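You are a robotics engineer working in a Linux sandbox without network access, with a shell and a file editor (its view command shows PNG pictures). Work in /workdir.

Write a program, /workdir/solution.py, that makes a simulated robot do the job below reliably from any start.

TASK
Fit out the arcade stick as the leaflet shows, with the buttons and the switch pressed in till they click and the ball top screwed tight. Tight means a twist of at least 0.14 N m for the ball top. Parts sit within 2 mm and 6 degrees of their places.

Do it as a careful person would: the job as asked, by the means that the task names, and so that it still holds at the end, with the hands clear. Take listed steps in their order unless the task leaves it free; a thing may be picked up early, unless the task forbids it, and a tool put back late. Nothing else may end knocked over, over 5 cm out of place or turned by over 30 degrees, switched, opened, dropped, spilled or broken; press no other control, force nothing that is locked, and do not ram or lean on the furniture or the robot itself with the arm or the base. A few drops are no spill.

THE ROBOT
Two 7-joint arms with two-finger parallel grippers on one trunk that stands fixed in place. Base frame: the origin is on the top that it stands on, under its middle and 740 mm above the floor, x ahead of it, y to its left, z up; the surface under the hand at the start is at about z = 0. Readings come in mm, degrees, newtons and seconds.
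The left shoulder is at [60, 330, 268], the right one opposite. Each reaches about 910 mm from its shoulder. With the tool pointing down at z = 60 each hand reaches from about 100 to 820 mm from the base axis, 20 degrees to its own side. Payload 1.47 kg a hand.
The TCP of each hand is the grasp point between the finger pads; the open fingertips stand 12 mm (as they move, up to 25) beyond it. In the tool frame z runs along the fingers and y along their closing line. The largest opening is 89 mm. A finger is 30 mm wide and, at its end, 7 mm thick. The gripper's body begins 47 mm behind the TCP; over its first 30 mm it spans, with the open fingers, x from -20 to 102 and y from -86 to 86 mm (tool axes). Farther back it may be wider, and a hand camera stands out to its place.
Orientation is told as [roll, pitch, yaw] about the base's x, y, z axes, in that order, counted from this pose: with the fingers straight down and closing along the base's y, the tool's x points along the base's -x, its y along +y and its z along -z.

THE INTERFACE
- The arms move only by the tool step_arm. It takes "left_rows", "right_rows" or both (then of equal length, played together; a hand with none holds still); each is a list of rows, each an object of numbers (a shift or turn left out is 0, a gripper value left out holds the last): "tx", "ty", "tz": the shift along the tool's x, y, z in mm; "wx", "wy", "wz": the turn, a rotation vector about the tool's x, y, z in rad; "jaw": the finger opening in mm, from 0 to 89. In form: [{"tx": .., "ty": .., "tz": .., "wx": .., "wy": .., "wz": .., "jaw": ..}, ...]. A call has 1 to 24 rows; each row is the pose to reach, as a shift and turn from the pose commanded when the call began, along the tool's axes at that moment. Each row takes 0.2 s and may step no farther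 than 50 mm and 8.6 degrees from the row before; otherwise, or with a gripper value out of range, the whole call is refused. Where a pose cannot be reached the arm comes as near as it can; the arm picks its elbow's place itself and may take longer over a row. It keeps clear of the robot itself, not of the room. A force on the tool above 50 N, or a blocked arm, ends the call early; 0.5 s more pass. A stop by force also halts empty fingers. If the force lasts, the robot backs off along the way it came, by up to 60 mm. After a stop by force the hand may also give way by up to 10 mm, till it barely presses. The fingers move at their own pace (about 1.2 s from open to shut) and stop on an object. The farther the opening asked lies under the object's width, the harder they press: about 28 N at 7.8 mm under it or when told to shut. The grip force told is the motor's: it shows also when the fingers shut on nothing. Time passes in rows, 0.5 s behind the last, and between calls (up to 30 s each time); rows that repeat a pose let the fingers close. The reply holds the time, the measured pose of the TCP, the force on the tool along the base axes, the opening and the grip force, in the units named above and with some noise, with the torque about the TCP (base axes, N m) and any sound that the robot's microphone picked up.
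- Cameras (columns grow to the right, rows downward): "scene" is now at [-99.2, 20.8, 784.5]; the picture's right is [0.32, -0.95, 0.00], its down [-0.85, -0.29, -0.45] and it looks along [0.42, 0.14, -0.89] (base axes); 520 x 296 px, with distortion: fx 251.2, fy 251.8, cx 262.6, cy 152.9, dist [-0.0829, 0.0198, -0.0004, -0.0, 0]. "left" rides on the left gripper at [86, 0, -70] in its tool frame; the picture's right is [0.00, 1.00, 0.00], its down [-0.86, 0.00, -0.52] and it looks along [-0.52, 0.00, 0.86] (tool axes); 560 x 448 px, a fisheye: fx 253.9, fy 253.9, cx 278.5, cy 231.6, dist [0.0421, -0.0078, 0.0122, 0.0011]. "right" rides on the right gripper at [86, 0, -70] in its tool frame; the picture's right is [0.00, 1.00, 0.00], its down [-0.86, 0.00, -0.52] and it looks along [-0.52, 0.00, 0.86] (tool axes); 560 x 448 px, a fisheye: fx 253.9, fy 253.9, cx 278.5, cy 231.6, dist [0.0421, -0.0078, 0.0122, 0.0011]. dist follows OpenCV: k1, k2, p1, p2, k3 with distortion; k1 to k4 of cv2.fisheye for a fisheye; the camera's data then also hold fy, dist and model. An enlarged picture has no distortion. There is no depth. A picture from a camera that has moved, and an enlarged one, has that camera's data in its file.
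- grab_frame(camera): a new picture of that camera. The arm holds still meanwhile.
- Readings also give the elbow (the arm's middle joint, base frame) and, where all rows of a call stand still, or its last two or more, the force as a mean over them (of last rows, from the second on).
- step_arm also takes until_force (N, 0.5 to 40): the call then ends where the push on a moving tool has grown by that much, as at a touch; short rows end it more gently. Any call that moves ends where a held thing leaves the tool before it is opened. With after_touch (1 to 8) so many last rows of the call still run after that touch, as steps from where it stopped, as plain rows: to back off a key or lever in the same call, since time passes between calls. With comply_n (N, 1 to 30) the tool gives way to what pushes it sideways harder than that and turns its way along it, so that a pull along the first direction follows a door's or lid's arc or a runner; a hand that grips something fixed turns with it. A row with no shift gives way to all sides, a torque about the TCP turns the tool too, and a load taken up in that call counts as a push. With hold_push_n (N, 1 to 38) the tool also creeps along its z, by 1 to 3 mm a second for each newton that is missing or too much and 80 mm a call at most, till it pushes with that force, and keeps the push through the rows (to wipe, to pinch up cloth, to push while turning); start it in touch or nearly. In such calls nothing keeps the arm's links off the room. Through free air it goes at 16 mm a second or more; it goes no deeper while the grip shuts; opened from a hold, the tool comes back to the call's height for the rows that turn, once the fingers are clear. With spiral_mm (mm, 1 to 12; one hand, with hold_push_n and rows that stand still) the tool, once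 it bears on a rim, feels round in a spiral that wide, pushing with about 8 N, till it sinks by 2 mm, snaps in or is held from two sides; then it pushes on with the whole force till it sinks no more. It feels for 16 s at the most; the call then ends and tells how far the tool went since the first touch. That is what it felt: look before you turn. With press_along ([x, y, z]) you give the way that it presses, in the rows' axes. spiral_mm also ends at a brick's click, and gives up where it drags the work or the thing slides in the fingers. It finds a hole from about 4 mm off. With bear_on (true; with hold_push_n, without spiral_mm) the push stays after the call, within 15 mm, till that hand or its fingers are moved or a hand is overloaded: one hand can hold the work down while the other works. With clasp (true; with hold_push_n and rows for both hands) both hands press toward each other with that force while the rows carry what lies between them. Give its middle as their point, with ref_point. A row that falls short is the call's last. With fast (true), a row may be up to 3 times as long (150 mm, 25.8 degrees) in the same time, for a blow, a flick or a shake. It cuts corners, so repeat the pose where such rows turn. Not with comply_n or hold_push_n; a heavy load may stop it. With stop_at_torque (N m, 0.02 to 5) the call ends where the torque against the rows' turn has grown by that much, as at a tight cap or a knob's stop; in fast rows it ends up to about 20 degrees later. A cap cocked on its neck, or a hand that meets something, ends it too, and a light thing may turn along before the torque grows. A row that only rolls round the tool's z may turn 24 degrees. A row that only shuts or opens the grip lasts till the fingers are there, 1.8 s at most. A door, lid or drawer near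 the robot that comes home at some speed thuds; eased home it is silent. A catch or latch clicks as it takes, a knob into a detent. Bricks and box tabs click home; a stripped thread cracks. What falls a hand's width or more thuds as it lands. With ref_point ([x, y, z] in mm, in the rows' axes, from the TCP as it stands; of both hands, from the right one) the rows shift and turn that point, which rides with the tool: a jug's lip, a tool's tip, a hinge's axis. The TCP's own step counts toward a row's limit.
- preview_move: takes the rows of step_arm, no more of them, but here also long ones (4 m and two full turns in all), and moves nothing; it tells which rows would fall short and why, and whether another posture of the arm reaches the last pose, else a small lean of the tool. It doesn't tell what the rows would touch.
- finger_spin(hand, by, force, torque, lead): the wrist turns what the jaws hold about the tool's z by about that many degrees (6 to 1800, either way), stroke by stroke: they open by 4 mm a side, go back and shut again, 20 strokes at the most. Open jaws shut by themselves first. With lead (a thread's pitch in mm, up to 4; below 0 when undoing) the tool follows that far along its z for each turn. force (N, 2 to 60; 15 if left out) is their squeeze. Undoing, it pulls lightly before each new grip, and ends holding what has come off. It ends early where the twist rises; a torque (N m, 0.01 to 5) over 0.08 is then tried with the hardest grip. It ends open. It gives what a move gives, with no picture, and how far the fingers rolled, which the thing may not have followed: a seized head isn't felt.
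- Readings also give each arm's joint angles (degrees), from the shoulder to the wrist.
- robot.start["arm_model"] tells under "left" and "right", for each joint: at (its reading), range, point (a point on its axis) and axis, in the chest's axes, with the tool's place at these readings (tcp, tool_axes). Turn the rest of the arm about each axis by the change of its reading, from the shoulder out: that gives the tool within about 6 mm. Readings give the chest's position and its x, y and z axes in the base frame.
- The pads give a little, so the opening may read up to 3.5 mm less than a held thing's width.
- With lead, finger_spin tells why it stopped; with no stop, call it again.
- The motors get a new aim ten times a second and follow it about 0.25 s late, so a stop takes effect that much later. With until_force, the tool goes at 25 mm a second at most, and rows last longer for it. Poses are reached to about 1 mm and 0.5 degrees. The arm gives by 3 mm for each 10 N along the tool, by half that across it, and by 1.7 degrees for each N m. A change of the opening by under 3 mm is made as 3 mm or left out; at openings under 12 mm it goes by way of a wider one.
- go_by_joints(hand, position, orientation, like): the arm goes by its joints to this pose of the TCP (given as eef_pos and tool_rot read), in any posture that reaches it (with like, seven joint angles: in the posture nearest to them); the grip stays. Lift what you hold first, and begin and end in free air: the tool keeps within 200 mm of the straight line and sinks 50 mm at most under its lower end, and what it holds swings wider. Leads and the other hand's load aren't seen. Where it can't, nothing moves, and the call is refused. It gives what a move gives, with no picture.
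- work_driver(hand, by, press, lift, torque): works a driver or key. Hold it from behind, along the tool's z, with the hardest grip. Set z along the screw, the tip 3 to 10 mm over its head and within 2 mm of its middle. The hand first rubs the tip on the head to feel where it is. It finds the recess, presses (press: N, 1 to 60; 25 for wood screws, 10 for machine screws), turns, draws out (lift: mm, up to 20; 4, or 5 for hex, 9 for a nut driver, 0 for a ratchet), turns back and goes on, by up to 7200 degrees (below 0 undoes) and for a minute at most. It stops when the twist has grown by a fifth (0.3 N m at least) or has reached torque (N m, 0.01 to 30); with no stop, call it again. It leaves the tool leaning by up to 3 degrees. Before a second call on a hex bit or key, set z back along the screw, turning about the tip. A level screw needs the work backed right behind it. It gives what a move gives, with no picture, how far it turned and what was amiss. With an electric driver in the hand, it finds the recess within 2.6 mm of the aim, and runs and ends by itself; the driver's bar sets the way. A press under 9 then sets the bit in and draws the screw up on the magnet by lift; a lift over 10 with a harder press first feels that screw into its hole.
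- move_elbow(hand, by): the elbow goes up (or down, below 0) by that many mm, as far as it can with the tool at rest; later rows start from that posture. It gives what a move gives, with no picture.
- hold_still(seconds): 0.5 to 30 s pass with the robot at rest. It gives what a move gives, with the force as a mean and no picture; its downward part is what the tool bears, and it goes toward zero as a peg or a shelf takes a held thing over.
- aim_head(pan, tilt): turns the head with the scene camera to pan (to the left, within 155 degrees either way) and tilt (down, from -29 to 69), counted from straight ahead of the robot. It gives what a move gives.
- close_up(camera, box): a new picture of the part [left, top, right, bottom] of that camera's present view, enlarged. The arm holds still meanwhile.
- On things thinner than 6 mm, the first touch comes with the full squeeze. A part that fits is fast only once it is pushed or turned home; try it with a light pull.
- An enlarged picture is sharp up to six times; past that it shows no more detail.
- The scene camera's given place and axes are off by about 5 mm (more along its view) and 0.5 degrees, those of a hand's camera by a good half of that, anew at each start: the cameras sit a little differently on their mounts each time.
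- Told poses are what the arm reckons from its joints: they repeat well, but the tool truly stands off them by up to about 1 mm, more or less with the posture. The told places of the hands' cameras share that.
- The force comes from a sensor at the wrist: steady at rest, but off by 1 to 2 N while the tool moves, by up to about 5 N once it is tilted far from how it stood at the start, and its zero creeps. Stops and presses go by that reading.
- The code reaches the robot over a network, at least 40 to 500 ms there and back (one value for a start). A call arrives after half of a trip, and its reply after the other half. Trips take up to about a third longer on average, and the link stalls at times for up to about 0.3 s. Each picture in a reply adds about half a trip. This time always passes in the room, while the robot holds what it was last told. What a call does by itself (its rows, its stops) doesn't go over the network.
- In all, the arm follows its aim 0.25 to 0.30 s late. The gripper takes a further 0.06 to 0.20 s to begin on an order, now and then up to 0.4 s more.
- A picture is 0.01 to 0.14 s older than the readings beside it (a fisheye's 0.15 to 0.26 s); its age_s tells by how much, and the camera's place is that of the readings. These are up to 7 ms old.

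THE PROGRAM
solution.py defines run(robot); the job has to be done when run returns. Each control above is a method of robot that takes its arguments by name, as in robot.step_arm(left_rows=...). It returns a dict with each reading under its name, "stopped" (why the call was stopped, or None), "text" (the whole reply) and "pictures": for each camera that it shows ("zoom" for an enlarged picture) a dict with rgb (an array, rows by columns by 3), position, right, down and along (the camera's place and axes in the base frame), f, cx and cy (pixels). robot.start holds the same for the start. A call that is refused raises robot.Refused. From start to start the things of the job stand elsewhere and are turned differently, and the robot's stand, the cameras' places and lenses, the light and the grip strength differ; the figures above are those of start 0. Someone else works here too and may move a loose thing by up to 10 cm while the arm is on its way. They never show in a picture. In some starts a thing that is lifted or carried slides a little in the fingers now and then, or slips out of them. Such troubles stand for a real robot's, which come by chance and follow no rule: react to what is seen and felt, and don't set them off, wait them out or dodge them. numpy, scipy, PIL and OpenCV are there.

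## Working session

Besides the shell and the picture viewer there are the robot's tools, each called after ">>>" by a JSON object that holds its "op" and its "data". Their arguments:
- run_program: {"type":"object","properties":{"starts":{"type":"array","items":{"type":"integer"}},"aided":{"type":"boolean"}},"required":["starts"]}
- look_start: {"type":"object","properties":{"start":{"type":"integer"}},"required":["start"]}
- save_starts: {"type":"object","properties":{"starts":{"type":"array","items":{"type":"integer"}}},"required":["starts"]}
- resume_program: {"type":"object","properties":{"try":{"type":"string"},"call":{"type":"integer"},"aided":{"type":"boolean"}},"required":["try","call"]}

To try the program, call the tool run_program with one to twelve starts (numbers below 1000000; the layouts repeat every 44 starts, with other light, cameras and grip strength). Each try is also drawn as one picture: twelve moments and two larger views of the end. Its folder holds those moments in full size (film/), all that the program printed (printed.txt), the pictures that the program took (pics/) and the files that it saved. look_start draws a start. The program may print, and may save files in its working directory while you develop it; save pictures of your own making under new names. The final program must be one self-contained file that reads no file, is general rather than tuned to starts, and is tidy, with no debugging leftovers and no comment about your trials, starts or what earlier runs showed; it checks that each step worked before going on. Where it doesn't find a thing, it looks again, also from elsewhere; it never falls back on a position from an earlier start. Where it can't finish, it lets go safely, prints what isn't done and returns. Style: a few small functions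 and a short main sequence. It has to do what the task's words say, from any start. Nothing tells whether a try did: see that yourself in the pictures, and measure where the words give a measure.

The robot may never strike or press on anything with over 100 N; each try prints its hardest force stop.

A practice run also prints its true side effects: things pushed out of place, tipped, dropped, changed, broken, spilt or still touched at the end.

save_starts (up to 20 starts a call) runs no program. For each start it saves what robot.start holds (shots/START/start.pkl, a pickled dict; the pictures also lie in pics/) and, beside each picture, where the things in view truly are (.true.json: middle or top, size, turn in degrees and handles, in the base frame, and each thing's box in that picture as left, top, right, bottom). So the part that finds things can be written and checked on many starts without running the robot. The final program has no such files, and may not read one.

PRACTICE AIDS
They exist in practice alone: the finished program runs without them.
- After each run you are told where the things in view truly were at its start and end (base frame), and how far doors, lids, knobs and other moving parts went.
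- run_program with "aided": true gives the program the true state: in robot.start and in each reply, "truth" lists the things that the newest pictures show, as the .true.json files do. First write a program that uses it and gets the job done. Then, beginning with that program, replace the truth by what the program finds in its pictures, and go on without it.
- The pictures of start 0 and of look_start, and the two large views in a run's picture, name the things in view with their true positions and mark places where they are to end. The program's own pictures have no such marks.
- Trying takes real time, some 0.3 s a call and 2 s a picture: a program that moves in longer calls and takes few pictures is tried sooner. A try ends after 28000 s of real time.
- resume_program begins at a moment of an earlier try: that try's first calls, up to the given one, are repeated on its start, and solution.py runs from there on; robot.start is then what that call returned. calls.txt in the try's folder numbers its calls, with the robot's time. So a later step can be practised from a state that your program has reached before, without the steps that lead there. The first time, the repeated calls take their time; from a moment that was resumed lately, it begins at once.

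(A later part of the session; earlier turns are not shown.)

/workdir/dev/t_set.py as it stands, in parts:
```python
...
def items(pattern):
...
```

```bash
cd /workdir; cat dev/src/00_base.py dev/src/20_hand.py dev/src/40_route.py
```

```text
"""Fits out the arcade stick as its leaflet shows.

Lengths are in mm and angles in degrees. A pose is a 4 x 4 matrix in the base frame.
"""
import itertools
from collections import namedtuple
from functools import cached_property, lru_cache

import cv2
import numpy as np
from numpy.linalg import inv, norm
from scipy.spatial.transform import Rotation


class Trouble(Exception):
    """A step did not go as planned."""


class NoWay(Trouble):
    """An arm cannot get to where it should go."""


class Lost(Exception):
    """A thing cannot be found."""


# ---------------------------------------------------------------- geometry

def shift(x=0, y=0, z=0):
    pose = np.eye(4)
    pose[:3, 3] = x, y, z
    return pose


def turn(x=0, y=0, z=0):
    pose = np.eye(4)
    pose[:3, :3] = Rotation.from_rotvec([x, y, z], degrees=True).as_matrix()
    return pose


def moved(pose, points):
    return np.asarray(points) @ pose[:3, :3].T + pose[:3, 3]


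def spin_of(pose):
    """The pose's turn as a rotation vector."""
    return Rotation.from_matrix(pose[:3, :3]).as_rotvec(degrees=True)


def tilt_of(pose):
    """How far the pose's z leans from straight up."""
    return np.degrees(np.arccos(np.clip(pose[2, 2], -1, 1)))


def standing(point, axis):
    """The pose at a point with its z along an axis and its y level."""
    x, y, z = axis
    return shift(*point) @ turn(z=np.degrees(np.arctan2(y, x))) @ turn(y=np.degrees(np.arctan2(np.hypot(x, y), z)))


def box(xs, ys, zs):
    return np.array(list(itertools.product(xs, ys, zs)), float)


def lathe(*profile, count=48):
    """Points on the rings (radius, height) of a round piece."""
    angles = np.linspace(0, 2 * np.pi, count, endpoint=False)
    return np.array([(r * np.cos(a), r * np.sin(a), z) for r, z in profile for a in angles])


DOWN = turn(y=180)


# ---------------------------------------------------------------- the hands

PARKED = np.array([80, 0, -168, 80, 0, 100, 0])
OPEN = 70


def fingertip(opening):
    """How far the fingertips stand beyond the TCP."""
    return np.interp(opening, [0, 13, 27, 50, 70, 89], [24.3, 25.2, 25.2, 22.9, 18.7, 12.3])


def prism(xs, *sections, spacing=8):
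    """Points that fill a piece of the gripper: between xs, through sections (least y, greatest y, z)."""
    def spread(a, b):
        return np.linspace(a, b, int(np.abs(np.subtract(b, a)).max() / spacing) + 2)
    return np.vstack([box(spread(*xs), spread(low, high), [z])
                      for first, second in zip(sections, sections[1:]) for low, high, z in spread(first, second)])


def fingers(opening):
    """The pads and the brackets of the fingers, as convex pieces in the tool's frame."""
    tip, half = fingertip(opening), opening / 2
    pad = prism((-15, 15), (half, half + 7, tip), (half, half + 14, tip - 38))
    bracket = prism((-15, 15), (half, half + 14, tip - 38), (half, half + 38, tip - 56), (half, half + 42, -77))
    return [piece * (1, side, 1) for piece in (pad, bracket) for side in (1, -1)]


HOUSING = np.vstack([prism((-20, 20), (-55, 55, -47), (-55, 55, -77), spacing=12),
                     prism((-40, 40), (-55, 55, -77), (-45, 45, -150), (-45, 45, -290), spacing=20),
                     prism((-62, -40), (-25, 25, -90), (-25, 25, -130), spacing=20),
                     prism((66, 104), (-18, 18, -47), (-18, 18, -95), spacing=12)])


@lru_cache
def gripper(opening):
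    return np.vstack([HOUSING, *fingers(opening)])


def rows_of(steps):
    return [dict(zip(("tx", "ty", "tz", "wx", "wy", "wz"), step)) for step in steps.tolist()]


class Hand:
    """One arm with its gripper and its camera."""

    def __init__(self, robot, name):
        self.robot, self.name, self.reading = robot, name, robot.start
        self.arm = robot.start["arm_model"][name]
        self.side = 1 if name == "left" else -1
        self.shoulder = np.add(self.arm["point"][0], robot.start["chest position"])
        self.lens = robot.start["pictures"][name]
        self.eye = inv(self.pose) @ camera_pose(self.pose, self.lens)
        self.mount, self.gains = np.eye(4), None
        self.part, self.hold, self.clicked = None, None, False

    def __getitem__(self, key):
        return self.reading[f"{self.name}_{key}"]

    @property
    def pose(self):
        pose = shift(*self["eef_pos"])
        pose[:3, :3] = Rotation.from_euler("xyz", self["tool_rot"], degrees=True).as_matrix()
        return pose @ DOWN

    @property
    def parked(self):
        return abs(self["joint angles"][0] + self["joint angles"][2] - PARKED[0] - PARKED[2]) < 10 and self.pose[2, 3] > 400

    @property
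    def load(self):
        """The held part's points in the tool's frame."""
        return moved(inv(self.hold), self.part.points) if self.part else np.empty((0, 3))

    def forward(self, joints):
        """The tool's pose, and the joints' points and axes, at these joint angles."""
        frame, points, axes = shift(*self.robot.start["chest position"]), [], []
        for axis, point, angle in zip(self.arm["axis"], self.arm["point"], np.subtract(joints, self.arm["at"])):
            points.append(moved(frame, point))
            axes.append(frame[:3, :3] @ axis)
            link = np.eye(4)
            link[:3, :3] = cv2.Rodrigues(np.multiply(axis, np.radians(angle)))[0]
            link[:3, 3] = point - link[:3, :3] @ point
            frame = frame @ link
        tool = shift(*self.arm["tcp"])
        tool[:3, :3] = np.transpose(self.arm["tool_axes"])
        return frame @ tool, np.array(points), np.array(axes)

    def solve(self, pose):
        """Joint angles for a pose, elbow up and well inside the joints' ranges, or None."""
        x, y, _ = moved(pose, (0, 0, -200)) - self.shoulder
        joints = np.array([-self.side * np.degrees(np.arctan2(y, x)), 10, 0, 70, 0, 60, 0])
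        low, high = np.transpose(self.arm["range"])
        for count in range(30):
            tool, points, axes = self.forward(joints)
            spin = spin_of(pose @ inv(tool))
            error = np.r_[pose[:3, 3] - tool[:3, 3], 200 * np.radians(spin)]
            if norm(error) < 0.2:
                room = np.minimum(joints - low, high - joints)
                return joints if (room > [15, 10, 0, 6, 40, 10, 20]).all() and joints[3] > 15 else None
            slopes = np.vstack([np.cross(axes, tool[:3, 3] - points).T, 200 * axes.T]) * [1, 1, 0, 1, 1, 1, 1]
            change = np.degrees(slopes.T @ np.linalg.solve(slopes @ slopes.T + 25 * np.eye(6), error))
            joints += change * min(1, 25 / np.abs(change[:6]).max()) if count else np.eye(7)[6] * (spin @ axes[6])
            joints[6] = (joints[6] + 180) % 360 - 180
        return None

    def strain(self, pose):
        """A cost for how awkward a pose is: the wrist is best at middle reach and on its own side, the camera outward."""
        x, y = out = (moved(pose, (0, 0, -290)) - self.shoulder)[:2]
        across = max(0, -self.side * np.degrees(np.arctan2(y, x)) - 60)
        return abs(norm(out) - 420) / 6 + 6 * across - 10 * pose[:2, 0] @ out / norm(out) + 25 * self.parked

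    def forearm(self, joints):
        """Points along the underside of the forearm."""
        elbow, wrist = self.forward(joints)[1][[3, 5]]
        return (np.linspace(elbow, wrist, 8)[:, None] + box((-40, 40), (-40, 40), [-55])).reshape(-1, 3)

    def note(self, reply):
        """Takes in the reply to a move; gives why it was stopped, if it was."""
        self.reading = reply
        self.clicked |= "snap" in str(reply.get("heard"))
        if self.part and "left the tool" in str(reply["stopped"]):
            raise Trouble("it slipped out of the fingers")
        return reply["stopped"]

    def step(self, rows, **options):
        return self.note(self.robot.step_arm(**{f"{self.name}_rows": rows}, **options))

    def rows_to(self, pose, stride=45):
        """Rows along the straight line to a pose."""
        way = inv(self.pose) @ pose
        length, angle = norm(way[:3, 3]), norm(spin_of(way))
        count = int(max(length / stride, angle / 8)) + 1
        return rows_of(np.outer(np.arange(1, count + 1) / count, [*way[:3, 3], *np.radians(spin_of(way))]))

    def move(self, pose, stride=45, **options):
        """Goes straight to a pose; tells whether it got there."""
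        rows = self.rows_to(pose, stride)
        if self.step(rows[:24], **options):
            return False
        return self.move(pose, stride, **options) if len(rows) > 24 else norm((self.pose - pose)[:3, 3]) < 3

    def swing(self, joints, pose=None):
        """Goes by the joints to a posture, or to a pose that lies near it."""
        start = np.array(self["joint angles"])
        stops = np.linspace(start, joints, int(abs((joints - start)[[0, 2]].sum()) / 55) + 2)[1:]
        for stop in stops:
            aim = pose if pose is not None and np.allclose(stop, joints) else self.forward(stop)[0]
            angles = Rotation.from_matrix((aim @ DOWN)[:3, :3]).as_euler("xyz", degrees=True)
            try:
                reply = self.robot.go_by_joints(hand=self.name, position=aim[:3, 3].tolist(),
                                                orientation=angles.tolist(), like=stop.tolist())
            except self.robot.Refused as refusal:
                raise NoWay(str(refusal))
            if self.note(reply):
                raise Trouble(reply["stopped"])

    def go(self, pose):
        """Swings to a pose in free air."""
        joints = self.solve(pose)
        if joints is None:
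            raise NoWay("out of reach")
        self.swing(joints, pose)

    def jaw(self, opening):
        if abs(opening - self["grip_width"]) > 2:
            self.step([{"jaw": float(opening)}] * 2)

    def outward(self, bearing, radius, height):
        """A pose round the shoulder, the tool down and the camera outward; the bearing counts toward the middle."""
        return shift(*self.shoulder[:2]) @ turn(z=-self.side * bearing) @ shift(radius, 0, height) @ turn(z=180) @ DOWN

    def look(self, point=None, radius=0, hiding=()):
        """A picture: all that the camera sees, or a close-up round a point."""
        self.reading = self.robot.hold_still(seconds=0.5)
        if point is None:
            picture = self.robot.grab_frame(camera=self.name)["pictures"][self.name]
            return View(self, picture, [moved(self.pose, self.load)])
        eye = self.pose @ self.eye @ self.mount
        centre = project(self.lens, moved(inv(eye), [point]))[0]
        half = max(40, self.lens["f"] * radius / norm(point - eye[:3, 3]))
        corners = np.clip([centre - half, centre + half], 0, self.lens["rgb"].shape[1::-1])
        reply = self.robot.close_up(camera=self.name, box=corners.astype(int).ravel().tolist())
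        return View(self, reply["pictures"]["zoom"], hiding)


# ---------------------------------------------------------------- finding the way

FREE_AIR = 155


def raised(pose, height=FREE_AIR):
    return shift(z=max(0, height - pose[2, 3])) @ pose


def crowding(bench, points, gently=False):
    """A cost for how near these points come to things; infinite where they would hit or, unless moved gently, graze."""
    core, *depths = bench.intrusion(points)[1:]
    if (core if gently else depths[1]) > 7:
        return np.inf
    return 30 * min(depths[1], 7) + np.dot(np.greater(depths, (7, 7, 4, 4)), (1000, 1000, 25, 10))


def blindness(bench, tool, point):
    """A cost for what stands between the hand's camera and a point."""
    ray = moved(tool, CAMERA) - point
    return min(5 * bench.intrusion(point + np.outer(np.linspace(30, 130, 20), ray / norm(ray)) - (0, 0, 10))[3], 200)


def reaches(hand, bench, pose):
    """Whether the arm can take this pose, and come down to it from free air."""
    joints = hand.solve(pose)
    return joints is not None and not bench.intrusion(hand.forearm(joints))[0] and hand.solve(raised(pose)) is not None


def leg_is_clear(hand, bench, start, end):
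    cloud = np.vstack([gripper(round(hand["grip_width"])), hand.load])
    for joints in np.linspace(start, end, int(np.abs(np.subtract(end, start)).max() / 4) + 2)[1:-1]:
        if bench.intrusion(np.vstack([moved(hand.forward(joints)[0], cloud) - (0, 0, 8), hand.forearm(joints)]))[0]:
            return False
    return True


def rise(hand, height=FREE_AIR):
    for _ in range(2):
        if hand.pose[2, 3] < height - 5:
            hand.move(raised(hand.pose, height))


def travel(hand, bench, goal=None):
    """Lifts the tool and takes it by the lowest clear way to above the goal; with no goal, parks the arm."""
    def above(pose, height):
        out = pose[:2, 3] - hand.shoulder[:2]
        inward = out * (np.clip(norm(out), 300, 800 - 0.6 * height) / norm(out) - 1)
        return hand.solve(shift(*inward) @ raised(pose, height))

    rise(hand)
    start, goal = hand.pose, None if goal is None else raised(goal)
    ends = [[start]] if goal is None else [[goal], [start], [start, goal]]
    detours = ([above(pose, height) for pose in poses] for height in (230, 360) for poses in ends)
    for route in itertools.chain([[]], detours, [[hand.solve(hand.outward(20, 350, 400))]]):
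        stops = [hand["joint angles"], *route, PARKED if goal is None else hand.solve(goal)]
        if all(stop is not None for stop in stops) and all(leg_is_clear(hand, bench, *leg) for leg in zip(stops, stops[1:])):
            try:
                for joints in route:
                    hand.swing(joints)
                return hand.swing(stops[-1], goal)
            except NoWay:
                continue
    raise NoWay("there is no clear way")


class Job:
    """The hands, and what they have seen of the case and the bench."""

    def __init__(self, robot):
        self.robot, self.hands = robot, [Hand(robot, "right"), Hand(robot, "left")]
        self.case, self.bench, self.looks = Case(), None, []

    def other(self, hand):
        return self.hands[hand is self.hands[0]]

    def park(self, hand):
        if not hand.parked:
            travel(hand, self.bench) if self.bench else hand.swing(PARKED)

    def bring(self, hand, goal):
        """Takes a hand to above a goal, with the other one out of its way."""
        self.park(self.other(hand))
        travel(hand, self.bench, goal)

    def first_reached(self, choices):
        """Brings a hand to above the cheapest of the choices (cost, hand, pose, ...) that it can get to."""
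        choices = sorted((choice for choice in choices if choice[0] < np.inf), key=lambda choice: choice[0])
        for choice in itertools.islice((choice for choice in choices if reaches(choice[1], self.bench, choice[2])), 8):
            try:
                self.bring(*choice[1:3])
                return choice[1:]
            except NoWay:
                continue
        raise NoWay("no hand gets there")
```

```bash
cd /workdir; cat dev/src/15_case.py; grep -n "138 \|139 \|140 " runs/043_start1013/calls.txt | head; python - <<'E'
import glob,re,collections
import numpy as np
rows=[]
for f in sorted(glob.glob('/workdir/runs/0[34]*/log.txt')):
    for l in open(f):
        if '~ swing' in l:
            m=re.findall(r'\[([^\]]*)\]',l)
            rows.append((f.split('/')[-2],l.split()[3],' '.join(l.split()[4:7]),tuple(float(x) for x in m[1].split()),m[2]))
c=collections.Counter(rows)
print(len(rows),len(c))
for k,n in c.items(): print(n,*k)
E
```

```text
# ---------------------------------------------------------------- the case

PANEL = 55
SHAFT, SHAFT_TOP = (-12, 88), 92
SLOT, SLOT_HALF = (66, 112), (7, 10)
SMALL_HOLES = [(68, -24), (68, -62), (68, -100)]
FAR_HOLES = [(6, -2), (20, -41), (20, -80), (14, -119)]
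NEAR_HOLES = [(-35, -2), (-21, -41), (-21, -80), (-27, -119)]
PLACES = [SLOT, *SMALL_HOLES, *FAR_HOLES, *NEAR_HOLES, SHAFT]


def circle(centre, radius):
    """Points round a dark disc on the panel, with their outward directions."""
    outward = lathe((1, 0), count=32)
    return np.c_[outward * radius + (*centre, PANEL), outward]


def oblong(centre, half, count=8):
    """The same for a dark oblong."""
    sides = np.array([p for s in (1, -1) for t in np.linspace(-0.8, 0.8, count) for p in ((s, t, 0), (t, s, 0))])
    return np.c_[sides * (*half, 0) + (*centre, PANEL), np.trunc(sides)]


class Case:
    """The case: its pose, and the dark openings and rim of its panel."""
    middle = (0, 0, PANEL)

    def __init__(self):
        self.pose = None
        self.openings = {hole: circle(hole, 12.1 if hole in SMALL_HOLES else 15.1)
                         for hole in SMALL_HOLES + FAR_HOLES + NEAR_HOLES}
        self.openings.update({SLOT: oblong(SLOT, SLOT_HALF), SHAFT: circle(SHAFT, 11)})

    def covers(self, points, margin=0):
        return (np.abs(moved(inv(self.pose), points)[..., :2]) < np.add((95, 145), margin)).all(axis=-1)

    def filled(self, or_open=False):
        """The shaft's place and those that have their parts; with or_open, the open ones too."""
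        return [moved(self.pose, (*place, PANEL)) for place in PLACES if or_open or place == SHAFT or place not in self.openings]

    @staticmethod
    def mask(view):
        value = view.rgb.mean(axis=2)
        return (value < 0.6 * cv2.dilate(value, np.ones((7, 7)))).astype(np.float32)

    def outline(self, view, pose):
        rim = oblong((0, 0), (91.1, 141.3), 30) * (1, 1, 1, -1, -1, 1)
        points, outward = np.hsplit(np.vstack([rim, *self.openings.values()]), 2)
        pixels = view.pixels(moved(pose, points))
        normals = view.pixels(moved(pose, points + outward)) - pixels
        along = view.pixels(moved(pose, points + np.cross(outward, (0, 0, 1)))) - pixels
        along /= norm(along, axis=1, keepdims=True)
        normals -= along * (normals * along).sum(axis=1, keepdims=True)
        seen = view.shows(pixels)
        return points[seen], (normals / norm(normals, axis=1, keepdims=True))[seen]

    def search(self, view):
        """The pose at which the panel best matches a wide picture."""
        cell, cells = 4, np.moveaxis(np.mgrid[-100:700:4, -500:600:4, PANEL:PANEL + 1], 0, -1)[:, :, 0]
        plan = sample(blur(view.rgb.mean(axis=2), 0.7), view.pixels(cells))
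        picture = np.full((360, 360), 0.4, np.float32)
        picture[89:271, 39:321] = 1
        picture[97:115, 39:321] = 0.5
        for edge in self.openings.values():
            cv2.fillConvexPoly(picture, cv2.convexHull((edge[:, 1::-1] + 180).astype(np.int32)), 0)
        matches = []
        for yaw in range(-180, 180, 5):
            turned = cv2.warpAffine(picture, cv2.getRotationMatrix2D((180, 180), yaw, 1), (360, 360), borderValue=0.4)
            template = cv2.resize(turned, None, fx=1 / cell, fy=1 / cell, interpolation=cv2.INTER_AREA)
            _, score, _, (column, row) = cv2.minMaxLoc(cv2.matchTemplate(plan, template, cv2.TM_CCOEFF_NORMED))
            matches.append((score, shift(*(cells[row, column, :2] + 178)) @ turn(z=yaw)))
        return max(matches, key=lambda match: match[0])[1]

    def find(self, views):
        """Finds the case afresh in any of these wide pictures."""
        fits = [fit(self, [view], self.search(view), [5, 5, 3, 0.5, 0.5, 3], [8, 4, 2, 1.5]) for view in views]
        pose, share = max(fits, key=lambda result: result[1])
        if share < 0.55:
            raise Trouble("the case is not to be seen")
        self.pose = shift(*pose[:2, 3]) @ turn(z=spin_of(pose)[2])

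    def follow(self, view):
        """Measures the case anew from near by; tells how far it stands from where it stood."""
        before = self.pose
        self.pose, share = fit(self, [view], before, [3, 3, 0, 0, 0, 1], [5, 3, 1.5, 1])
        if share < 0.55:
            self.find([view])
        return norm((self.pose - before)[:2, 3])
138:138 241.2 s go_by_joints
139:139 246.9 s go_by_joints
140:140 247.9 s go_by_joints
701 228
1 030_start3 left it found no (32.0, 2.0, 0.0, 131.0, 42.0, 63.0, -128.0) 330.5  11.  155. 
1 031_start11 left it slipped out (-11.0, 21.0, 0.0, 102.0, 0.0, 57.0, -25.0) 608.2 440.  155. 
1 031_start11 left it slipped out (-17.0, 5.0, 0.0, 123.0, 0.0, 52.0, 79.0) 512. 464. 155.
2 031_start11 left it found no (8.0, -37.0, 0.0, 155.0, 89.0, 81.0, -118.0) 330.  60. 380.
2 031_start11 left it found no (24.0, -30.0, 0.0, 157.0, 0.0, 53.0, 69.0) 327.9 208.3 154.9
2 031_start11 left it found no (24.0, -34.0, 0.0, 147.0, 0.0, 67.0, 69.0) 333.2 205.9 230. 
6 031_start13 left it found no (100.0, 27.0, 0.0, 105.0, -42.0, 94.0, 145.0) 159.2 -97.6 155. 
2 031_start13 left it found no (100.0, 21.0, 0.0, 102.0, -42.0, 102.0, 139.0) 159.3 -97.7 230. 
6 031_start13 left it found no (97.0, 27.0, 0.0, 106.0, -44.0, 93.0, 144.0) 183.2 -97.6 155. 
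2 031_start13 left it found no (98.0, 20.0, 0.0, 103.0, -44.0, 100.0, 137.0) 183.3 -97.7 230. 
6 031_start13 left it found no (99.0, 31.0, 0.0, 98.0, -42.0, 96.0, 143.0)  159.3 -121.6  155. 
2 031_start13 left it found no (100.0, 25.0, 0.0, 95.0, -43.0, 103.0, 137.0)  159.3 -121.6  230. 
4 031_start13 right it found no (80.0, 50.0, 0.0, 56.0, -0.0, 75.0, -10.0) 180.8 343.7 155. 
1 031_start13 right it found no (80.0, 42.0, 0.0, 56.0, -0.0, 82.0, -10.0) 176.8 321.6 230. 
6 031_start13 right it found no (80.0, 50.0, 0.0, 56.0, -0.0, 75.0, -25.0) 180.8 343.7 155. 
2 031_start13 right it found no (80.0, 42.0, 0.0, 56.0, -0.0, 82.0, -25.0) 176.8 321.6 230. 
6 031_start13 right it found no (80.0, 50.0, 0.0, 55.0, -0.0, 75.0, 155.0) 180.8 343.7 155. 
2 031_start13 right it found no (80.0, 42.0, 0.0, 56.0, -0.0, 82.0, 155.0) 176.8 321.6 230. 
6 031_start13 right it found no (80.0, 48.0, 0.0, 59.0, -0.0, 73.0, -10.0) 180.8 337.7 155. 
2 031_start13 right it found no (80.0, 42.0, 0.0, 56.0, -0.0, 82.0, -10.0) 177.8 321.4 230. 
6 031_start13 right it found no (80.0, 48.0, 0.0, 59.0, -0.0, 73.0, -25.0) 182.3 338.  155. 
2 031_start13 right it found no (80.0, 42.0, 0.0, 56.0, -0.0, 82.0, -25.0) 179.3 321.2 230. 
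6 031_start13 right it found no (80.0, 52.0, 0.0, 52.0, -0.0, 76.0, -10.0) 180.8 349.8 155. 
2 031_start13 right it found no (80.0, 42.0, 0.0, 56.0, -0.0, 82.0, -10.0) 175.8 321.8 230. 
6 031_start13 right it found no (80.0, 52.0, 0.0, 52.0, -0.0, 76.0, -25.0) 179.2 349.6 155. 
2 031_start13 right it found no (80.0, 42.0, 0.0, 56.0, -0.0, 82.0, -25.0) 174.4 322.  230. 
6 031_start13 right it found no (80.0, 47.0, 0.0, 60.0, -0.0, 73.0, -25.0) 183.1 335.1 155. 
2 031_start13 right it found no (80.0, 42.0, 0.0, 56.0, -0.0, 82.0, -25.0) 180.5 320.9 230. 
4 031_start13 right it found no (80.0, 50.0, 0.0, 54.0, -0.0, 75.0, 155.0) 181.1 345.3 155. 
2 031_start13 right it found no (80.0, 42.0, 0.0, 56.0, -0.0, 82.0, 155.0) 176.9 321.6 230. 
2 031_start13 left it found no (33.0, -24.0, 0.0, 153.0, 0.0, 51.0, 77.0) 327.5 158.4 154.9
2 031_start13 left it found no (33.0, -30.0, 0.0, 145.0, 0.0, 66.0, 77.0) 327.5 158.4 230. 
2 031_start13 left it found no (8.0, -37.0, 0.0, 155.0, 89.0, 81.0, -118.0) 330.  60. 380.
3 031_start13 left it found no (33.0, -24.0, 0.0, 153.0, 0.0, 51.0, 77.0) 327.6 159.  154.9
2 031_start13 left it found no (33.0, -30.0, 0.0, 145.0, 0.0, 66.0, 77.0) 327.7 159.  230. 
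2 031_start13 left it found no (33.0, -31.0, 0.0, 124.0, 0.0, 87.0, 77.0) 327.7 159.  360. 
2 031_start14 right it found no (9.0, 11.0, 0.0, 130.0, -64.0, 72.0, 139.0)  488.  -454.1  155. 
2 031_start14 right it found no (10.0, 2.0, 0.0, 128.0, -60.0, 78.0, 129.0)  488.  -454.2  230. 
32 031_start14 right it found no (-32.0, -4.0, 0.0, 121.0, 22.0, 77.0, 50.0)  435.8 -464.   229.9
2 031_start14 right it found no (11.0, -7.0, 0.0, 118.0, -58.0, 88.0, 114.0)  488.  -454.2  360. 
32 031_start14 right it found no (-33.0, -6.0, 0.0, 103.0, 21.0, 97.0, 57.0)  435.8 -464.   360. 
16 031_start14 right it found no (20.0, -23.0, 0.0, 111.0, 0.0, 92.0, -0.0)  388.8 -210.2  399.9
2 031_start14 right it found no (12.0, 12.0, 0.0, 129.0, -61.0, 74.0, 139.0)  488.  -430.1  155. 
2 031_start14 right it found no (13.0, 3.0, 0.0, 127.0, -58.0, 80.0, 130.0)  488.  -430.2  230. 
2 031_start14 right it found no (15.0, -5.0, 0.0, 117.0, -56.0, 91.0, 115.0)  488.  -430.1  360. 
2 031_start14 right it found no (-36.0, 10.0, 0.0, 131.0, 66.0, 70.0, -139.0)  503.1 -415.5  155. 
2 031_start14 right it found no (-36.0, 1.0, 0.0, 129.0, 62.0, 75.0, -129.0)  503.1 -415.5  230. 
2 031_start14 right it found no (-38.0, -8.0, 0.0, 119.0, 59.0, 86.0, -113.0)  503.1 -415.5  360. 
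2 031_start14 right it found no (-43.0, 12.0, 0.0, 128.0, 60.0, 75.0, -140.0)  479.1 -463.5  155. 
2 031_start14 right it found no (-44.0, 4.0, 0.0, 126.0, 58.0, 81.0, -131.0)  479.1 -463.3  229.9
2 031_start14 right it found no (-46.0, -5.0, 0.0, 116.0, 56.0, 92.0, -116.0)  479.1 -463.5  360. 
2 031_start14 right it found no (-38.0, 12.0, 0.0, 128.0, 64.0, 72.0, -139.0)  503.1 -439.5  155. 
2 031_start14 right it found no (-39.0, 4.0, 0.0, 126.0, 61.0, 77.0, -129.0)  503.1 -439.5  230. 
2 031_start14 right it found no (-41.0, -5.0, 0.0, 116.0, 58.0, 88.0, -114.0)  503.1 -439.5  360. 
2 031_start14 right it found no (19.0, 14.0, 0.0, 126.0, -56.0, 78.0, 141.0)  488.  -382.2  155. 
2 031_start14 right it found no (20.0, 6.0, 0.0, 123.0, -55.0, 85.0, 132.0)  488.  -382.2  230. 
2 031_start14 right it found no (21.0, -2.0, 0.0, 113.0, -54.0, 97.0, 118.0)  488.  -382.1  360. 
2 031_start14 right it found no (-34.0, 13.0, 0.0, 127.0, 67.0, 69.0, -137.0)  527.1 -415.5  155. 
2 031_start14 right it found no (-34.0, 5.0, 0.0, 125.0, 63.0, 74.0, -128.0)  527.1 -415.5  230. 
2 031_start14 right it found no (-36.0, -4.0, 0.0, 116.0, 60.0, 84.0, -112.0)  527.1 -415.5  360. 
2 031_start14 right it found no (-28.0, 8.0, 0.0, 134.0, 94.0, 47.0, -135.0)  568.5 -456.9  155. 
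2 031_start14 right it found no (-28.0, -1.0, 0.0, 134.0, 84.0, 48.0, -122.0)  568.5 -457.   230. 
2 031_start14 right it found no (-30.0, -12.0, 0.0, 126.0, 69.0, 53.0, -99.0)  568.5 -456.9  360. 
1 031_start14 left it found no (8.0, -37.0, 0.0, 155.0, 89.0, 81.0, -118.0) 330.  60. 380.
1 031_start14 left it found no (-30.0, 5.0, 0.0, 133.0, 61.0, 61.0, -131.0) 505.2 403.7 155. 
1 031_start14 left it found no (-8.0, -1.0, 0.0, 133.0, 1.0, 43.0, 100.0) 509.9 392.5 155. 
3 031_start14 left it found no (40.0, -18.0, 0.0, 148.0, -0.0, 50.0, 86.0) 327.3 108.8 155. 
2 031_start14 left it found no (40.0, -24.0, 0.0, 140.0, -0.0, 64.0, 86.0) 327.3 108.8 230. 
2 031_start14 left it found no (40.0, -25.0, 0.0, 119.0, -0.0, 86.0, 86.0) 327.3 108.8 360. 
4 031_start16 left it found no (102.0, 32.0, 0.0, 97.0, -41.0, 98.0, 144.0)  135.7 -121.4  155. 
2 031_start16 left it found no (102.0, 26.0, 0.0, 94.0, -41.0, 105.0, 138.0)  135.7 -121.4  230. 
2 031_start16 left it found no (104.0, 22.0, 0.0, 81.0, -45.0, 118.0, 126.0)  135.7 -121.4  360. 
6 031_start18 left it found no (80.0, 28.0, 0.0, 91.0, -0.0, 61.0, 110.0)  163.  -257.9  155. 
1 031_start18 left it found no (32.0, 12.0, 0.0, 129.0, -68.0, 68.0, 137.0) 527.9 257.9 155. 
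1 031_start18 left it found no (33.0, 4.0, 0.0, 127.0, -65.0, 73.0, 127.0) 527.9 257.9 230. 
2 031_start18 left it found no (50.0, -4.0, 0.0, 135.0, 0.0, 50.0, 80.0) 326.6   7.8 155. 
2 031_start18 left it found no (50.0, -10.0, 0.0, 127.0, 0.0, 62.0, 80.0) 326.5   7.8 229.9
1 031_start6 right it found no (16.0, 13.0, 0.0, 127.0, -59.0, 76.0, 140.0)  488.  -405.9  155. 
1 031_start6 right it found no (16.0, 13.0, 0.0, 127.0, -59.0, 77.0, 141.0)  488.  -405.4  155. 
2 031_start6 left it found no (74.0, 24.0, 0.0, 115.0, -109.0, 41.0, 137.0)  333.6 -250.   155. 
2 031_start6 left it found no (73.0, 16.0, 0.0, 115.0, -100.0, 39.0, 125.0)  333.6 -250.   230. 
1 031_start6 right it found no (-21.0, -13.0, 0.0, 145.0, 29.0, 62.0, 70.0)  391.9 -361.   155. 
2 031_start6 right it found no (8.0, -37.0, 0.0, 155.0, 89.0, 81.0, -118.0) 330. -60. 380.
2 032_start1 left it found no (30.0, 5.0, 0.0, 141.0, -75.0, 69.0, 137.0) 484.3 311.4 155. 
2 032_start1 left it found no (31.0, -6.0, 0.0, 140.0, -71.0, 73.0, 125.0) 484.3 311.4 230. 
1 032_start1 left it found no (-11.0, 7.0, 0.0, 135.0, 85.0, 55.0, -136.0) 550.9 263.8 155. 
2 032_start1 right it found no (81.0, 64.0, 0.0, 35.0, -33.0, 103.0, -56.0) 296.1 258.  155. 
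4 032_start1 left it found no (94.0, 11.0, 0.0, 116.0, 0.0, 53.0, -26.0)   24.2 -170.8  155. 
1 032_start1 left it found no (94.0, 6.0, 0.0, 109.0, 0.0, 65.0, -26.0)   24.2 -170.8  230. 
1 032_start1 left it found no (63.0, 55.0, 0.0, 46.0, -21.0, 92.0, -56.0)  431.9 -198.   155. 
2 032_start1 right it found no (-36.0, 10.0, 0.0, 131.0, 66.0, 70.0, -139.0)  502.7 -416.1  155. 
1 032_start1 right it found no (-37.0, 1.0, 0.0, 129.0, 63.0, 75.0, -129.0)  502.7 -416.1  230. 
1 032_start1 left it found no (17.0, 7.0, 0.0, 135.0, 62.0, 74.0, -142.0) 352.3  41.4 155. 
2 032_start1 right it found no (-27.0, 13.0, 0.0, 128.0, 72.0, 66.0, -137.0)  547.7 -373.2  155. 
1 032_start1 right it found no (-28.0, 4.0, 0.0, 127.0, 68.0, 70.0, -127.0)  547.7 -373.2  230. 
1 032_start17 left it found no (79.0, 42.0, 0.0, 69.0, -0.0, 69.0, -11.0)  188.1 -315.2  155. 
6 032_start17 left it found no (79.0, 42.0, 0.0, 69.0, -0.0, 69.0, -26.0)  188.1 -315.2  155. 
2 032_start17 left it found no (79.0, 41.0, 0.0, 58.0, -0.0, 81.0, -26.0)  188.1 -315.2  230. 
1 032_start17 left it found no (79.0, 42.0, 0.0, 69.0, -0.0, 69.0, -26.0)  189.5 -314.7  155. 
8 032_start17 left it found no (79.0, 42.0, 0.0, 69.0, -0.0, 69.0, 64.0)  189.5 -314.7  155. 
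8 032_start17 left it found no (79.0, 42.0, 0.0, 69.0, -0.0, 69.0, 94.0)  189.5 -314.7  155. 
8 032_start17 right it found no (-23.0, -77.0, 0.0, 165.0, -0.0, 93.0, 67.0)  189.5 -384.7  230. 
2 032_start17 left it found no (79.0, 42.0, 0.0, 70.0, -0.0, 69.0, 94.0)  187.5 -314.3  155. 
8 032_start17 left it found no (79.0, 42.0, 0.0, 70.0, -0.0, 69.0, 79.0)  187.5 -314.3  155. 
1 032_start17 left it found no (86.0, -7.0, 0.0, 137.0, -0.0, 50.0, 26.0)  90. -74. 155.
1 032_start17 left it found no (-11.0, 10.0, 0.0, 165.0, -11.0, -56.0, 1.0) 516.9 368.  155. 
1 032_start17 right it found no (97.0, 16.0, 0.0, 97.0, -0.0, 68.0, -143.0)  -2.7 219.1 230. 
1 032_start17 right it found no (97.0, 16.0, 0.0, 74.0, -0.0, 89.0, -143.0)  -2.7 219.1 360. 
1 032_start17 right it found no (97.0, 20.0, 0.0, 104.0, -0.0, 57.0, -143.0)  -2.7 219.1 155. 
4 032_start17 right it found no (97.0, 19.0, 0.0, 104.0, -0.0, 56.0, -143.0)  -4.  216.9 155. 
2 032_start17 right it found no (97.0, 15.0, 0.0, 97.0, -0.0, 67.0, -143.0)  -4.  216.9 230. 
2 032_start17 right it found no (97.0, 16.0, 0.0, 75.0, -0.0, 89.0, -143.0)  -4.  216.9 360. 
4 032_start17 left it found no (62.0, -43.0, 0.0, 169.0, 22.0, 94.0, 25.0)  10.1 222.1 155. 
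2 032_start17 left it found no (86.0, -17.0, 0.0, 140.0, 36.0, 87.0, 44.0) -65.7  57.6 230. 
2 032_start17 left it found no (84.0, -22.0, 0.0, 123.0, 36.0, 105.0, 55.0) -65.7  57.7 359.9
1 032_start17 right it found no (51.0, 23.0, 0.0, 122.0, -31.0, -12.0, 25.0) 408.1 210.3 155. 
1 032_start19 right it found no (-16.0, 9.0, 0.0, 134.0, 81.0, 59.0, -136.0)  550.9 -295.8  155. 
2 032_start19 left it found no (-22.0, 14.0, 0.0, 127.0, 76.0, 62.0, -135.0) 571.8 341.1 155. 
2 032_start19 left it found no (-22.0, 5.0, 0.0, 125.0, 71.0, 66.0, -124.0) 571.8 341.2 230. 
1 032_start3 left it found no (-11.0, 2.0, 0.0, 130.0, 35.0, 60.0, 58.0) 487.9 315.  155. 
1 032_start3 right it slipped out (49.0, 18.0, 0.0, 107.0, 0.0, 56.0, -11.0) 412.  82. 155.
1 032_start3 left it found no (32.0, 3.0, 0.0, 131.0, 42.0, 64.0, -128.0) 331.  11. 155.
1 032_start7 left it slipped out (0.0, -33.0, 0.0, 159.0, 0.0, 54.0, 0.0) 342.  328.  154.8
1 032_start7 right it found no (-20.0, 10.0, 0.0, 132.0, 78.0, 61.0, -136.0)  550.8 -319.9  155. 
2 032_start7 left it found no (-6.0, -5.0, 0.0, 142.0, 53.0, 41.0, 73.0) 500.8 291.5 154.9
2 032_start7 left it found no (-8.0, -13.0, 0.0, 138.0, 44.0, 50.0, 85.0) 500.8 291.4 230. 
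2 032_start7 left it found no (39.0, -27.0, 0.0, 155.0, 0.0, 52.0, 9.0) 300.  136.  154.9
2 032_start7 left it found no (39.0, -32.0, 0.0, 146.0, 0.0, 66.0, 9.0) 300. 136. 230.
3 032_start7 left it found no (40.0, -18.0, 0.0, 148.0, -0.0, 50.0, 84.0) 329.7 108.2 155. 
2 032_start7 left it found no (40.0, -24.0, 0.0, 140.0, -0.0, 64.0, 84.0) 329.7 108.2 230. 
2 032_start7 left it found no (40.0, -25.0, 0.0, 119.0, -0.0, 85.0, 84.0) 329.7 108.3 359.8
5 032_start8 right it found no (24.0, 21.0, 0.0, 144.0, -8.0, -45.0, 2.0) 568.2 -73.1 155. 
2 032_start8 right it found no (23.0, 7.0, 0.0, 144.0, -12.0, -32.0, 6.0) 568.3 -73.1 229.9
2 032_start8 right it found no (10.0, 22.0, 0.0, 115.0, 75.0, 62.0, -131.0) 560.  -64.5 155. 
1 032_start8 right it found no (9.0, 14.0, 0.0, 114.0, 70.0, 65.0, -121.0) 560.  -64.5 230. 
1 032_start8 left it found no (43.0, 16.0, 0.0, 124.0, 101.0, 40.0, -134.0)  416.1 -136.1  154.9
8 032_start8 left it found no (55.0, -87.0, 0.0, 166.0, 0.0, 101.0, -155.0) 121.  241.8 230. 
2 032_start8 left it found no (28.0, -13.0, 0.0, 146.0, -28.0, 77.0, 146.0) 328.3 305.6 154.9
2 032_start8 left it found no (27.0, -14.0, 0.0, 135.0, -27.0, 88.0, 140.0) 358.8 302.8 230. 
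3 032_start8 left it found no (60.0, -26.0, 0.0, 152.0, 0.0, 71.0, 17.0) 178.6 123.3 154.9
2 032_start8 left it found no (60.0, -18.0, 0.0, 133.0, 0.0, 83.0, 17.0) 209.3  69.9 230. 
2 032_start8 left it found no (60.0, -19.0, 0.0, 112.0, 0.0, 104.0, 17.0) 209.3  69.9 360. 
1 033_start17 left it found no (79.0, 42.0, 0.0, 69.0, -0.0, 69.0, -11.0)  188.  -315.4  155. 
6 033_start17 left it found no (79.0, 42.0, 0.0, 69.0, -0.0, 69.0, -26.0)  188.  -315.4  155. 
2 033_start17 left it found no (79.0, 41.0, 0.0, 58.0, -0.0, 81.0, -26.0)  188.  -315.4  230. 
1 033_start17 left it found no (79.0, 42.0, 0.0, 69.0, -0.0, 69.0, 19.0)  188.  -315.4  155. 
1 033_start17 left it found no (79.0, 41.0, 0.0, 58.0, -0.0, 81.0, 19.0)  188.  -315.4  230. 
1 033_start17 left it found no (79.0, 42.0, 0.0, 69.0, -0.0, 69.0, -26.0)  189.6 -314.6  155. 
8 033_start17 left it found no (79.0, 42.0, 0.0, 69.0, -0.0, 69.0, 64.0)  189.6 -314.6  155. 
8 033_start17 left it found no (79.0, 42.0, 0.0, 69.0, -0.0, 69.0, 79.0)  189.6 -314.6  155. 
8 033_start17 left it found no (79.0, 42.0, 0.0, 69.0, -0.0, 69.0, 94.0)  189.6 -314.6  155. 
8 033_start17 right it found no (-23.0, -77.0, 0.0, 165.0, -0.0, 93.0, 67.0)  189.6 -384.7  230. 
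2 033_start17 left it found no (79.0, 42.0, 0.0, 70.0, -0.0, 69.0, 94.0)  187.6 -314.3  155. 
8 033_start17 left it found no (79.0, 41.0, 0.0, 70.0, -0.0, 69.0, 79.0)  187.6 -314.3  155. 
3 033_start17 left it found no (22.0, -16.0, 0.0, 154.0, 55.0, 60.0, -137.0) 293.8  81.1 155. 
2 033_start17 left it found no (20.0, -26.0, 0.0, 150.0, 49.0, 70.0, -126.0) 293.7  81.1 229.9
2 033_start17 left it found no (17.0, -32.0, 0.0, 134.0, 45.0, 86.0, -112.0) 293.8  81.1 360. 
2 033_start17 right it found no (96.0, 20.0, 0.0, 104.0, -0.0, 57.0, -144.0)  -2.4 219.  155. 
1 033_start17 right it found no (96.0, 16.0, 0.0, 97.0, -0.0, 68.0, -144.0)  -2.4 219.  230. 
1 033_start17 right it found no (96.0, 16.0, 0.0, 75.0, -0.0, 89.0, -144.0)  -2.4 219.  360. 
4 033_start17 right it found no (97.0, 19.0, 0.0, 104.0, -0.0, 56.0, -143.0)  -3.6 216.8 155. 
2 033_start17 right it found no (97.0, 15.0, 0.0, 97.0, -0.0, 67.0, -143.0)  -3.7 216.8 230. 
2 033_start17 right it found no (97.0, 16.0, 0.0, 75.0, -0.0, 89.0, -143.0)  -3.7 216.8 360. 
4 033_start17 left it found no (62.0, -43.0, 0.0, 169.0, 22.0, 94.0, 25.0)  10.4 222.  155. 
2 033_start17 left it found no (86.0, -17.0, 0.0, 140.0, 36.0, 87.0, 44.0) -64.9  57.3 230. 
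2 033_start17 left it found no (84.0, -22.0, 0.0, 123.0, 36.0, 105.0, 55.0) -64.9  57.3 359.9
4 033_start17 left it found no (62.0, -43.0, 0.0, 169.0, 22.0, 94.0, 26.0)   8.7 223.  155. 
2 033_start17 left it found no (87.0, -17.0, 0.0, 140.0, 36.0, 87.0, 45.0) -69.6  59.5 230. 
2 033_start17 left it found no (85.0, -22.0, 0.0, 124.0, 37.0, 105.0, 56.0) -69.6  59.5 359.9
1 033_start17 right it found no (51.0, 23.0, 0.0, 121.0, -36.0, -11.0, 29.0) 408.4 210.8 155. 
3 033_start17 right it found no (92.0, 6.0, 0.0, 122.0, -0.0, 52.0, -13.0)  40.4 147.5 155. 
6 033_start17 right it found no (92.0, 6.0, 0.0, 122.0, -0.0, 52.0, -28.0)  40.4 147.5 155. 
2 033_start17 right it found no (92.0, 2.0, 0.0, 115.0, -0.0, 64.0, -28.0)  40.4 147.5 230. 
4 033_start3 right it found no (86.0, 16.0, 0.0, 108.0, 0.0, 55.0, -109.0)  98.1 203.4 155. 
2 033_start3 right it found no (86.0, 12.0, 0.0, 101.0, 0.0, 66.0, -109.0)  98.1 203.5 230. 
2 033_start3 right it found no (86.0, 12.0, 0.0, 80.0, 0.0, 88.0, -109.0)  98.1 203.5 360. 
4 033_start3 right it found no (87.0, 16.0, 0.0, 109.0, 0.0, 55.0, -108.0)  92.3 201.9 155. 
2 033_start3 right it found no (87.0, 12.0, 0.0, 102.0, 0.0, 66.0, -108.0)  92.3 201.9 230. 
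2 033_start3 right it found no (87.0, 12.0, 0.0, 81.0, 0.0, 88.0, -108.0)  92.3 201.9 360. 
4 033_start3 right it found no (87.0, 16.0, 0.0, 109.0, 0.0, 55.0, -123.0)  92.3 201.9 155. 
2 033_start3 right it found no (87.0, 12.0, 0.0, 102.0, 0.0, 66.0, -123.0)  92.3 201.9 230. 
2 033_start3 right it found no (87.0, 12.0, 0.0, 81.0, 0.0, 88.0, -123.0)  92.3 201.9 360. 
1 033_start3 right it found no (-13.0, -7.0, 0.0, 137.0, 65.0, 32.0, -95.0)  564.5 -387.2  230. 
1 033_start3 right it found no (-12.0, 2.0, 0.0, 137.0, 82.0, 29.0, -114.0)  564.5 -387.2  155. 
1 033_start8 right it found no (49.0, 13.0, 0.0, 127.0, -57.0, 78.0, 141.0)  454.7 -167.9  155. 
1 033_start8 right it found no (50.0, 5.0, 0.0, 125.0, -55.0, 85.0, 133.0)  454.7 -168.   230. 
6 033_start8 right it found no (76.0, 25.0, 0.0, 97.0, -1.0, 53.0, -77.0) 212.1 249.4 155. 
1 033_start8 right it found no (45.0, 17.0, 0.0, 123.0, -80.0, 59.0, 133.0) 544.3 -79.  155. 
1 033_start8 right it found no (46.0, 9.0, 0.0, 122.0, -74.0, 61.0, 122.0) 544.2 -78.9 230. 
1 033_start8 right it found no (46.0, 17.0, 0.0, 123.0, -79.0, 59.0, 132.0) 538.8 -75.8 155. 
5 033_start8 right it found no (108.0, 13.0, 0.0, 114.0, -0.0, 54.0, 48.0) -96.  159.9 155. 
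2 033_start8 right it found no (108.0, 8.0, 0.0, 106.0, -0.0, 65.0, 48.0) -96.  159.9 230. 
1 033_start8 right it found no (108.0, 8.0, 0.0, 86.0, -0.0, 86.0, 48.0) -96.  159.9 360. 
4 033_start8 right it found no (112.0, 7.0, 0.0, 121.0, -0.0, 52.0, 52.0) -121.   116.6  155. 
2 033_start8 right it found no (112.0, 2.0, 0.0, 114.0, -0.0, 64.0, 52.0) -121.   116.6  230. 
2 033_start8 right it found no (112.0, 1.0, 0.0, 94.0, -0.0, 85.0, 52.0) -121.   116.6  360. 
6 033_start8 right it found no (104.0, 3.0, 0.0, 126.0, -0.0, 51.0, 74.0) -52.1 116.  155. 
2 033_start8 right it found no (104.0, -2.0, 0.0, 119.0, -0.0, 63.0, 74.0) -52.1 116.  230. 
6 033_start8 right it found no (105.0, 3.0, 0.0, 126.0, -0.0, 51.0, 75.0) -56.1 116.  155. 
10 033_start8 right it found no (105.0, -2.0, 0.0, 119.0, -0.0, 63.0, 75.0) -56.1 116.  230. 
2 033_start8 left it found no (34.0, -61.0, 0.0, 173.0, -0.0, 69.0, 4.0) 218. 222. 155.
2 033_start8 left it found no (34.0, -34.0, 0.0, 147.0, -0.0, 67.0, 4.0) 307.6 160.7 230. 
2 033_start8 left it found no (8.0, -37.0, 0.0, 155.0, 89.0, 81.0, -118.0) 330.  60. 380.
8 034_start8 left it found no (44.0, -86.0, 0.0, 166.0, 0.0, 100.0, -136.0) 141.3 251.8 230. 
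2 034_start8 right it found no (43.0, 14.0, 0.0, 126.0, -82.0, 57.0, 133.0)  544.1 -102.8  155. 
1 034_start8 right it found no (43.0, 6.0, 0.0, 125.0, -76.0, 59.0, 122.0)  544.  -102.8  230. 
2 039_start22 right it found no (45.0, -2.0, 0.0, 139.0, 56.0, 47.0, -116.0) 292.9  51.1 154.9
1 039_start22 right it found no (43.0, -10.0, 0.0, 135.0, 48.0, 56.0, -105.0) 292.9  51.2 230. 
1 039_start22 right it found no (79.0, -13.0, 0.0, 155.0, 60.0, 7.0, 111.0) 176.1  84.4 155. 
2 040_start26 left it found no (8.0, -37.0, 0.0, 155.0, 89.0, 81.0, -118.0) 330.  60. 380.
1 040_start26 left it found no (58.0, 10.0, 0.0, 117.0, 0.0, 53.0, 88.0) 328.1 -92.4 154.9
1 040_start27 left it slipped out (51.0, -18.0, 0.0, 148.0, -0.0, 50.0, 82.0) 277.7  57.9 155. 
6 040_start27 left it found no (102.0, 10.0, 0.0, 126.0, -54.0, 69.0, 134.0)  137.4 -112.   155. 
2 040_start27 left it found no (48.0, -17.0, 0.0, 136.0, 24.0, 85.0, 42.0) 178.   54.2 230. 
3 040_start29 left it found no (39.0, -18.0, 0.0, 148.0, 0.0, 50.0, 70.0) 328.6 108.  155. 
2 040_start29 left it found no (39.0, -24.0, 0.0, 140.0, 0.0, 64.0, 70.0) 328.6 108.  230. 
2 040_start29 left it found no (39.0, -25.0, 0.0, 119.0, 0.0, 86.0, 70.0) 328.6 108.  360. 
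3 040_start31 left it found no (36.0, -55.0, 0.0, 171.0, 0.0, 65.0, 66.0) 227.9 208.  154.9
2 040_start31 left it found no (36.0, -34.0, 0.0, 147.0, 0.0, 67.0, 66.0) 302.8 153.8 230. 
2 040_start31 left it found no (36.0, -34.0, 0.0, 126.0, 0.0, 88.0, 66.0) 302.8 153.8 360. 
6 041_start27 left it found no (101.0, 10.0, 0.0, 126.0, -54.0, 69.0, 134.0)  138. -112.  155.
2 041_start27 left it found no (48.0, -18.0, 0.0, 137.0, 25.0, 84.0, 44.0) 175.5  53.2 230. 
3 041_start31 left it found no (36.0, -55.0, 0.0, 171.0, 0.0, 65.0, 81.0) 228.2 208.2 154.9
2 041_start31 left it found no (36.0, -34.0, 0.0, 147.0, -0.0, 67.0, 81.0) 303.1 154.2 230. 
2 041_start31 left it found no (36.0, -34.0, 0.0, 126.0, 0.0, 88.0, 81.0) 303.1 154.2 360. 
16 043_start1013 left it found no (61.0, -86.0, 0.0, 149.0, 0.0, 117.0, 121.0)  87.  280.6 320. 
16 043_start1013 left it found no (55.0, -79.0, 0.0, 149.0, 0.0, 110.0, 85.0) 112.6 255.  320. 
8 043_start1013 left it found no (61.0, -81.0, 0.0, 165.0, 0.0, 96.0, 61.0) 122. 220. 230.
```

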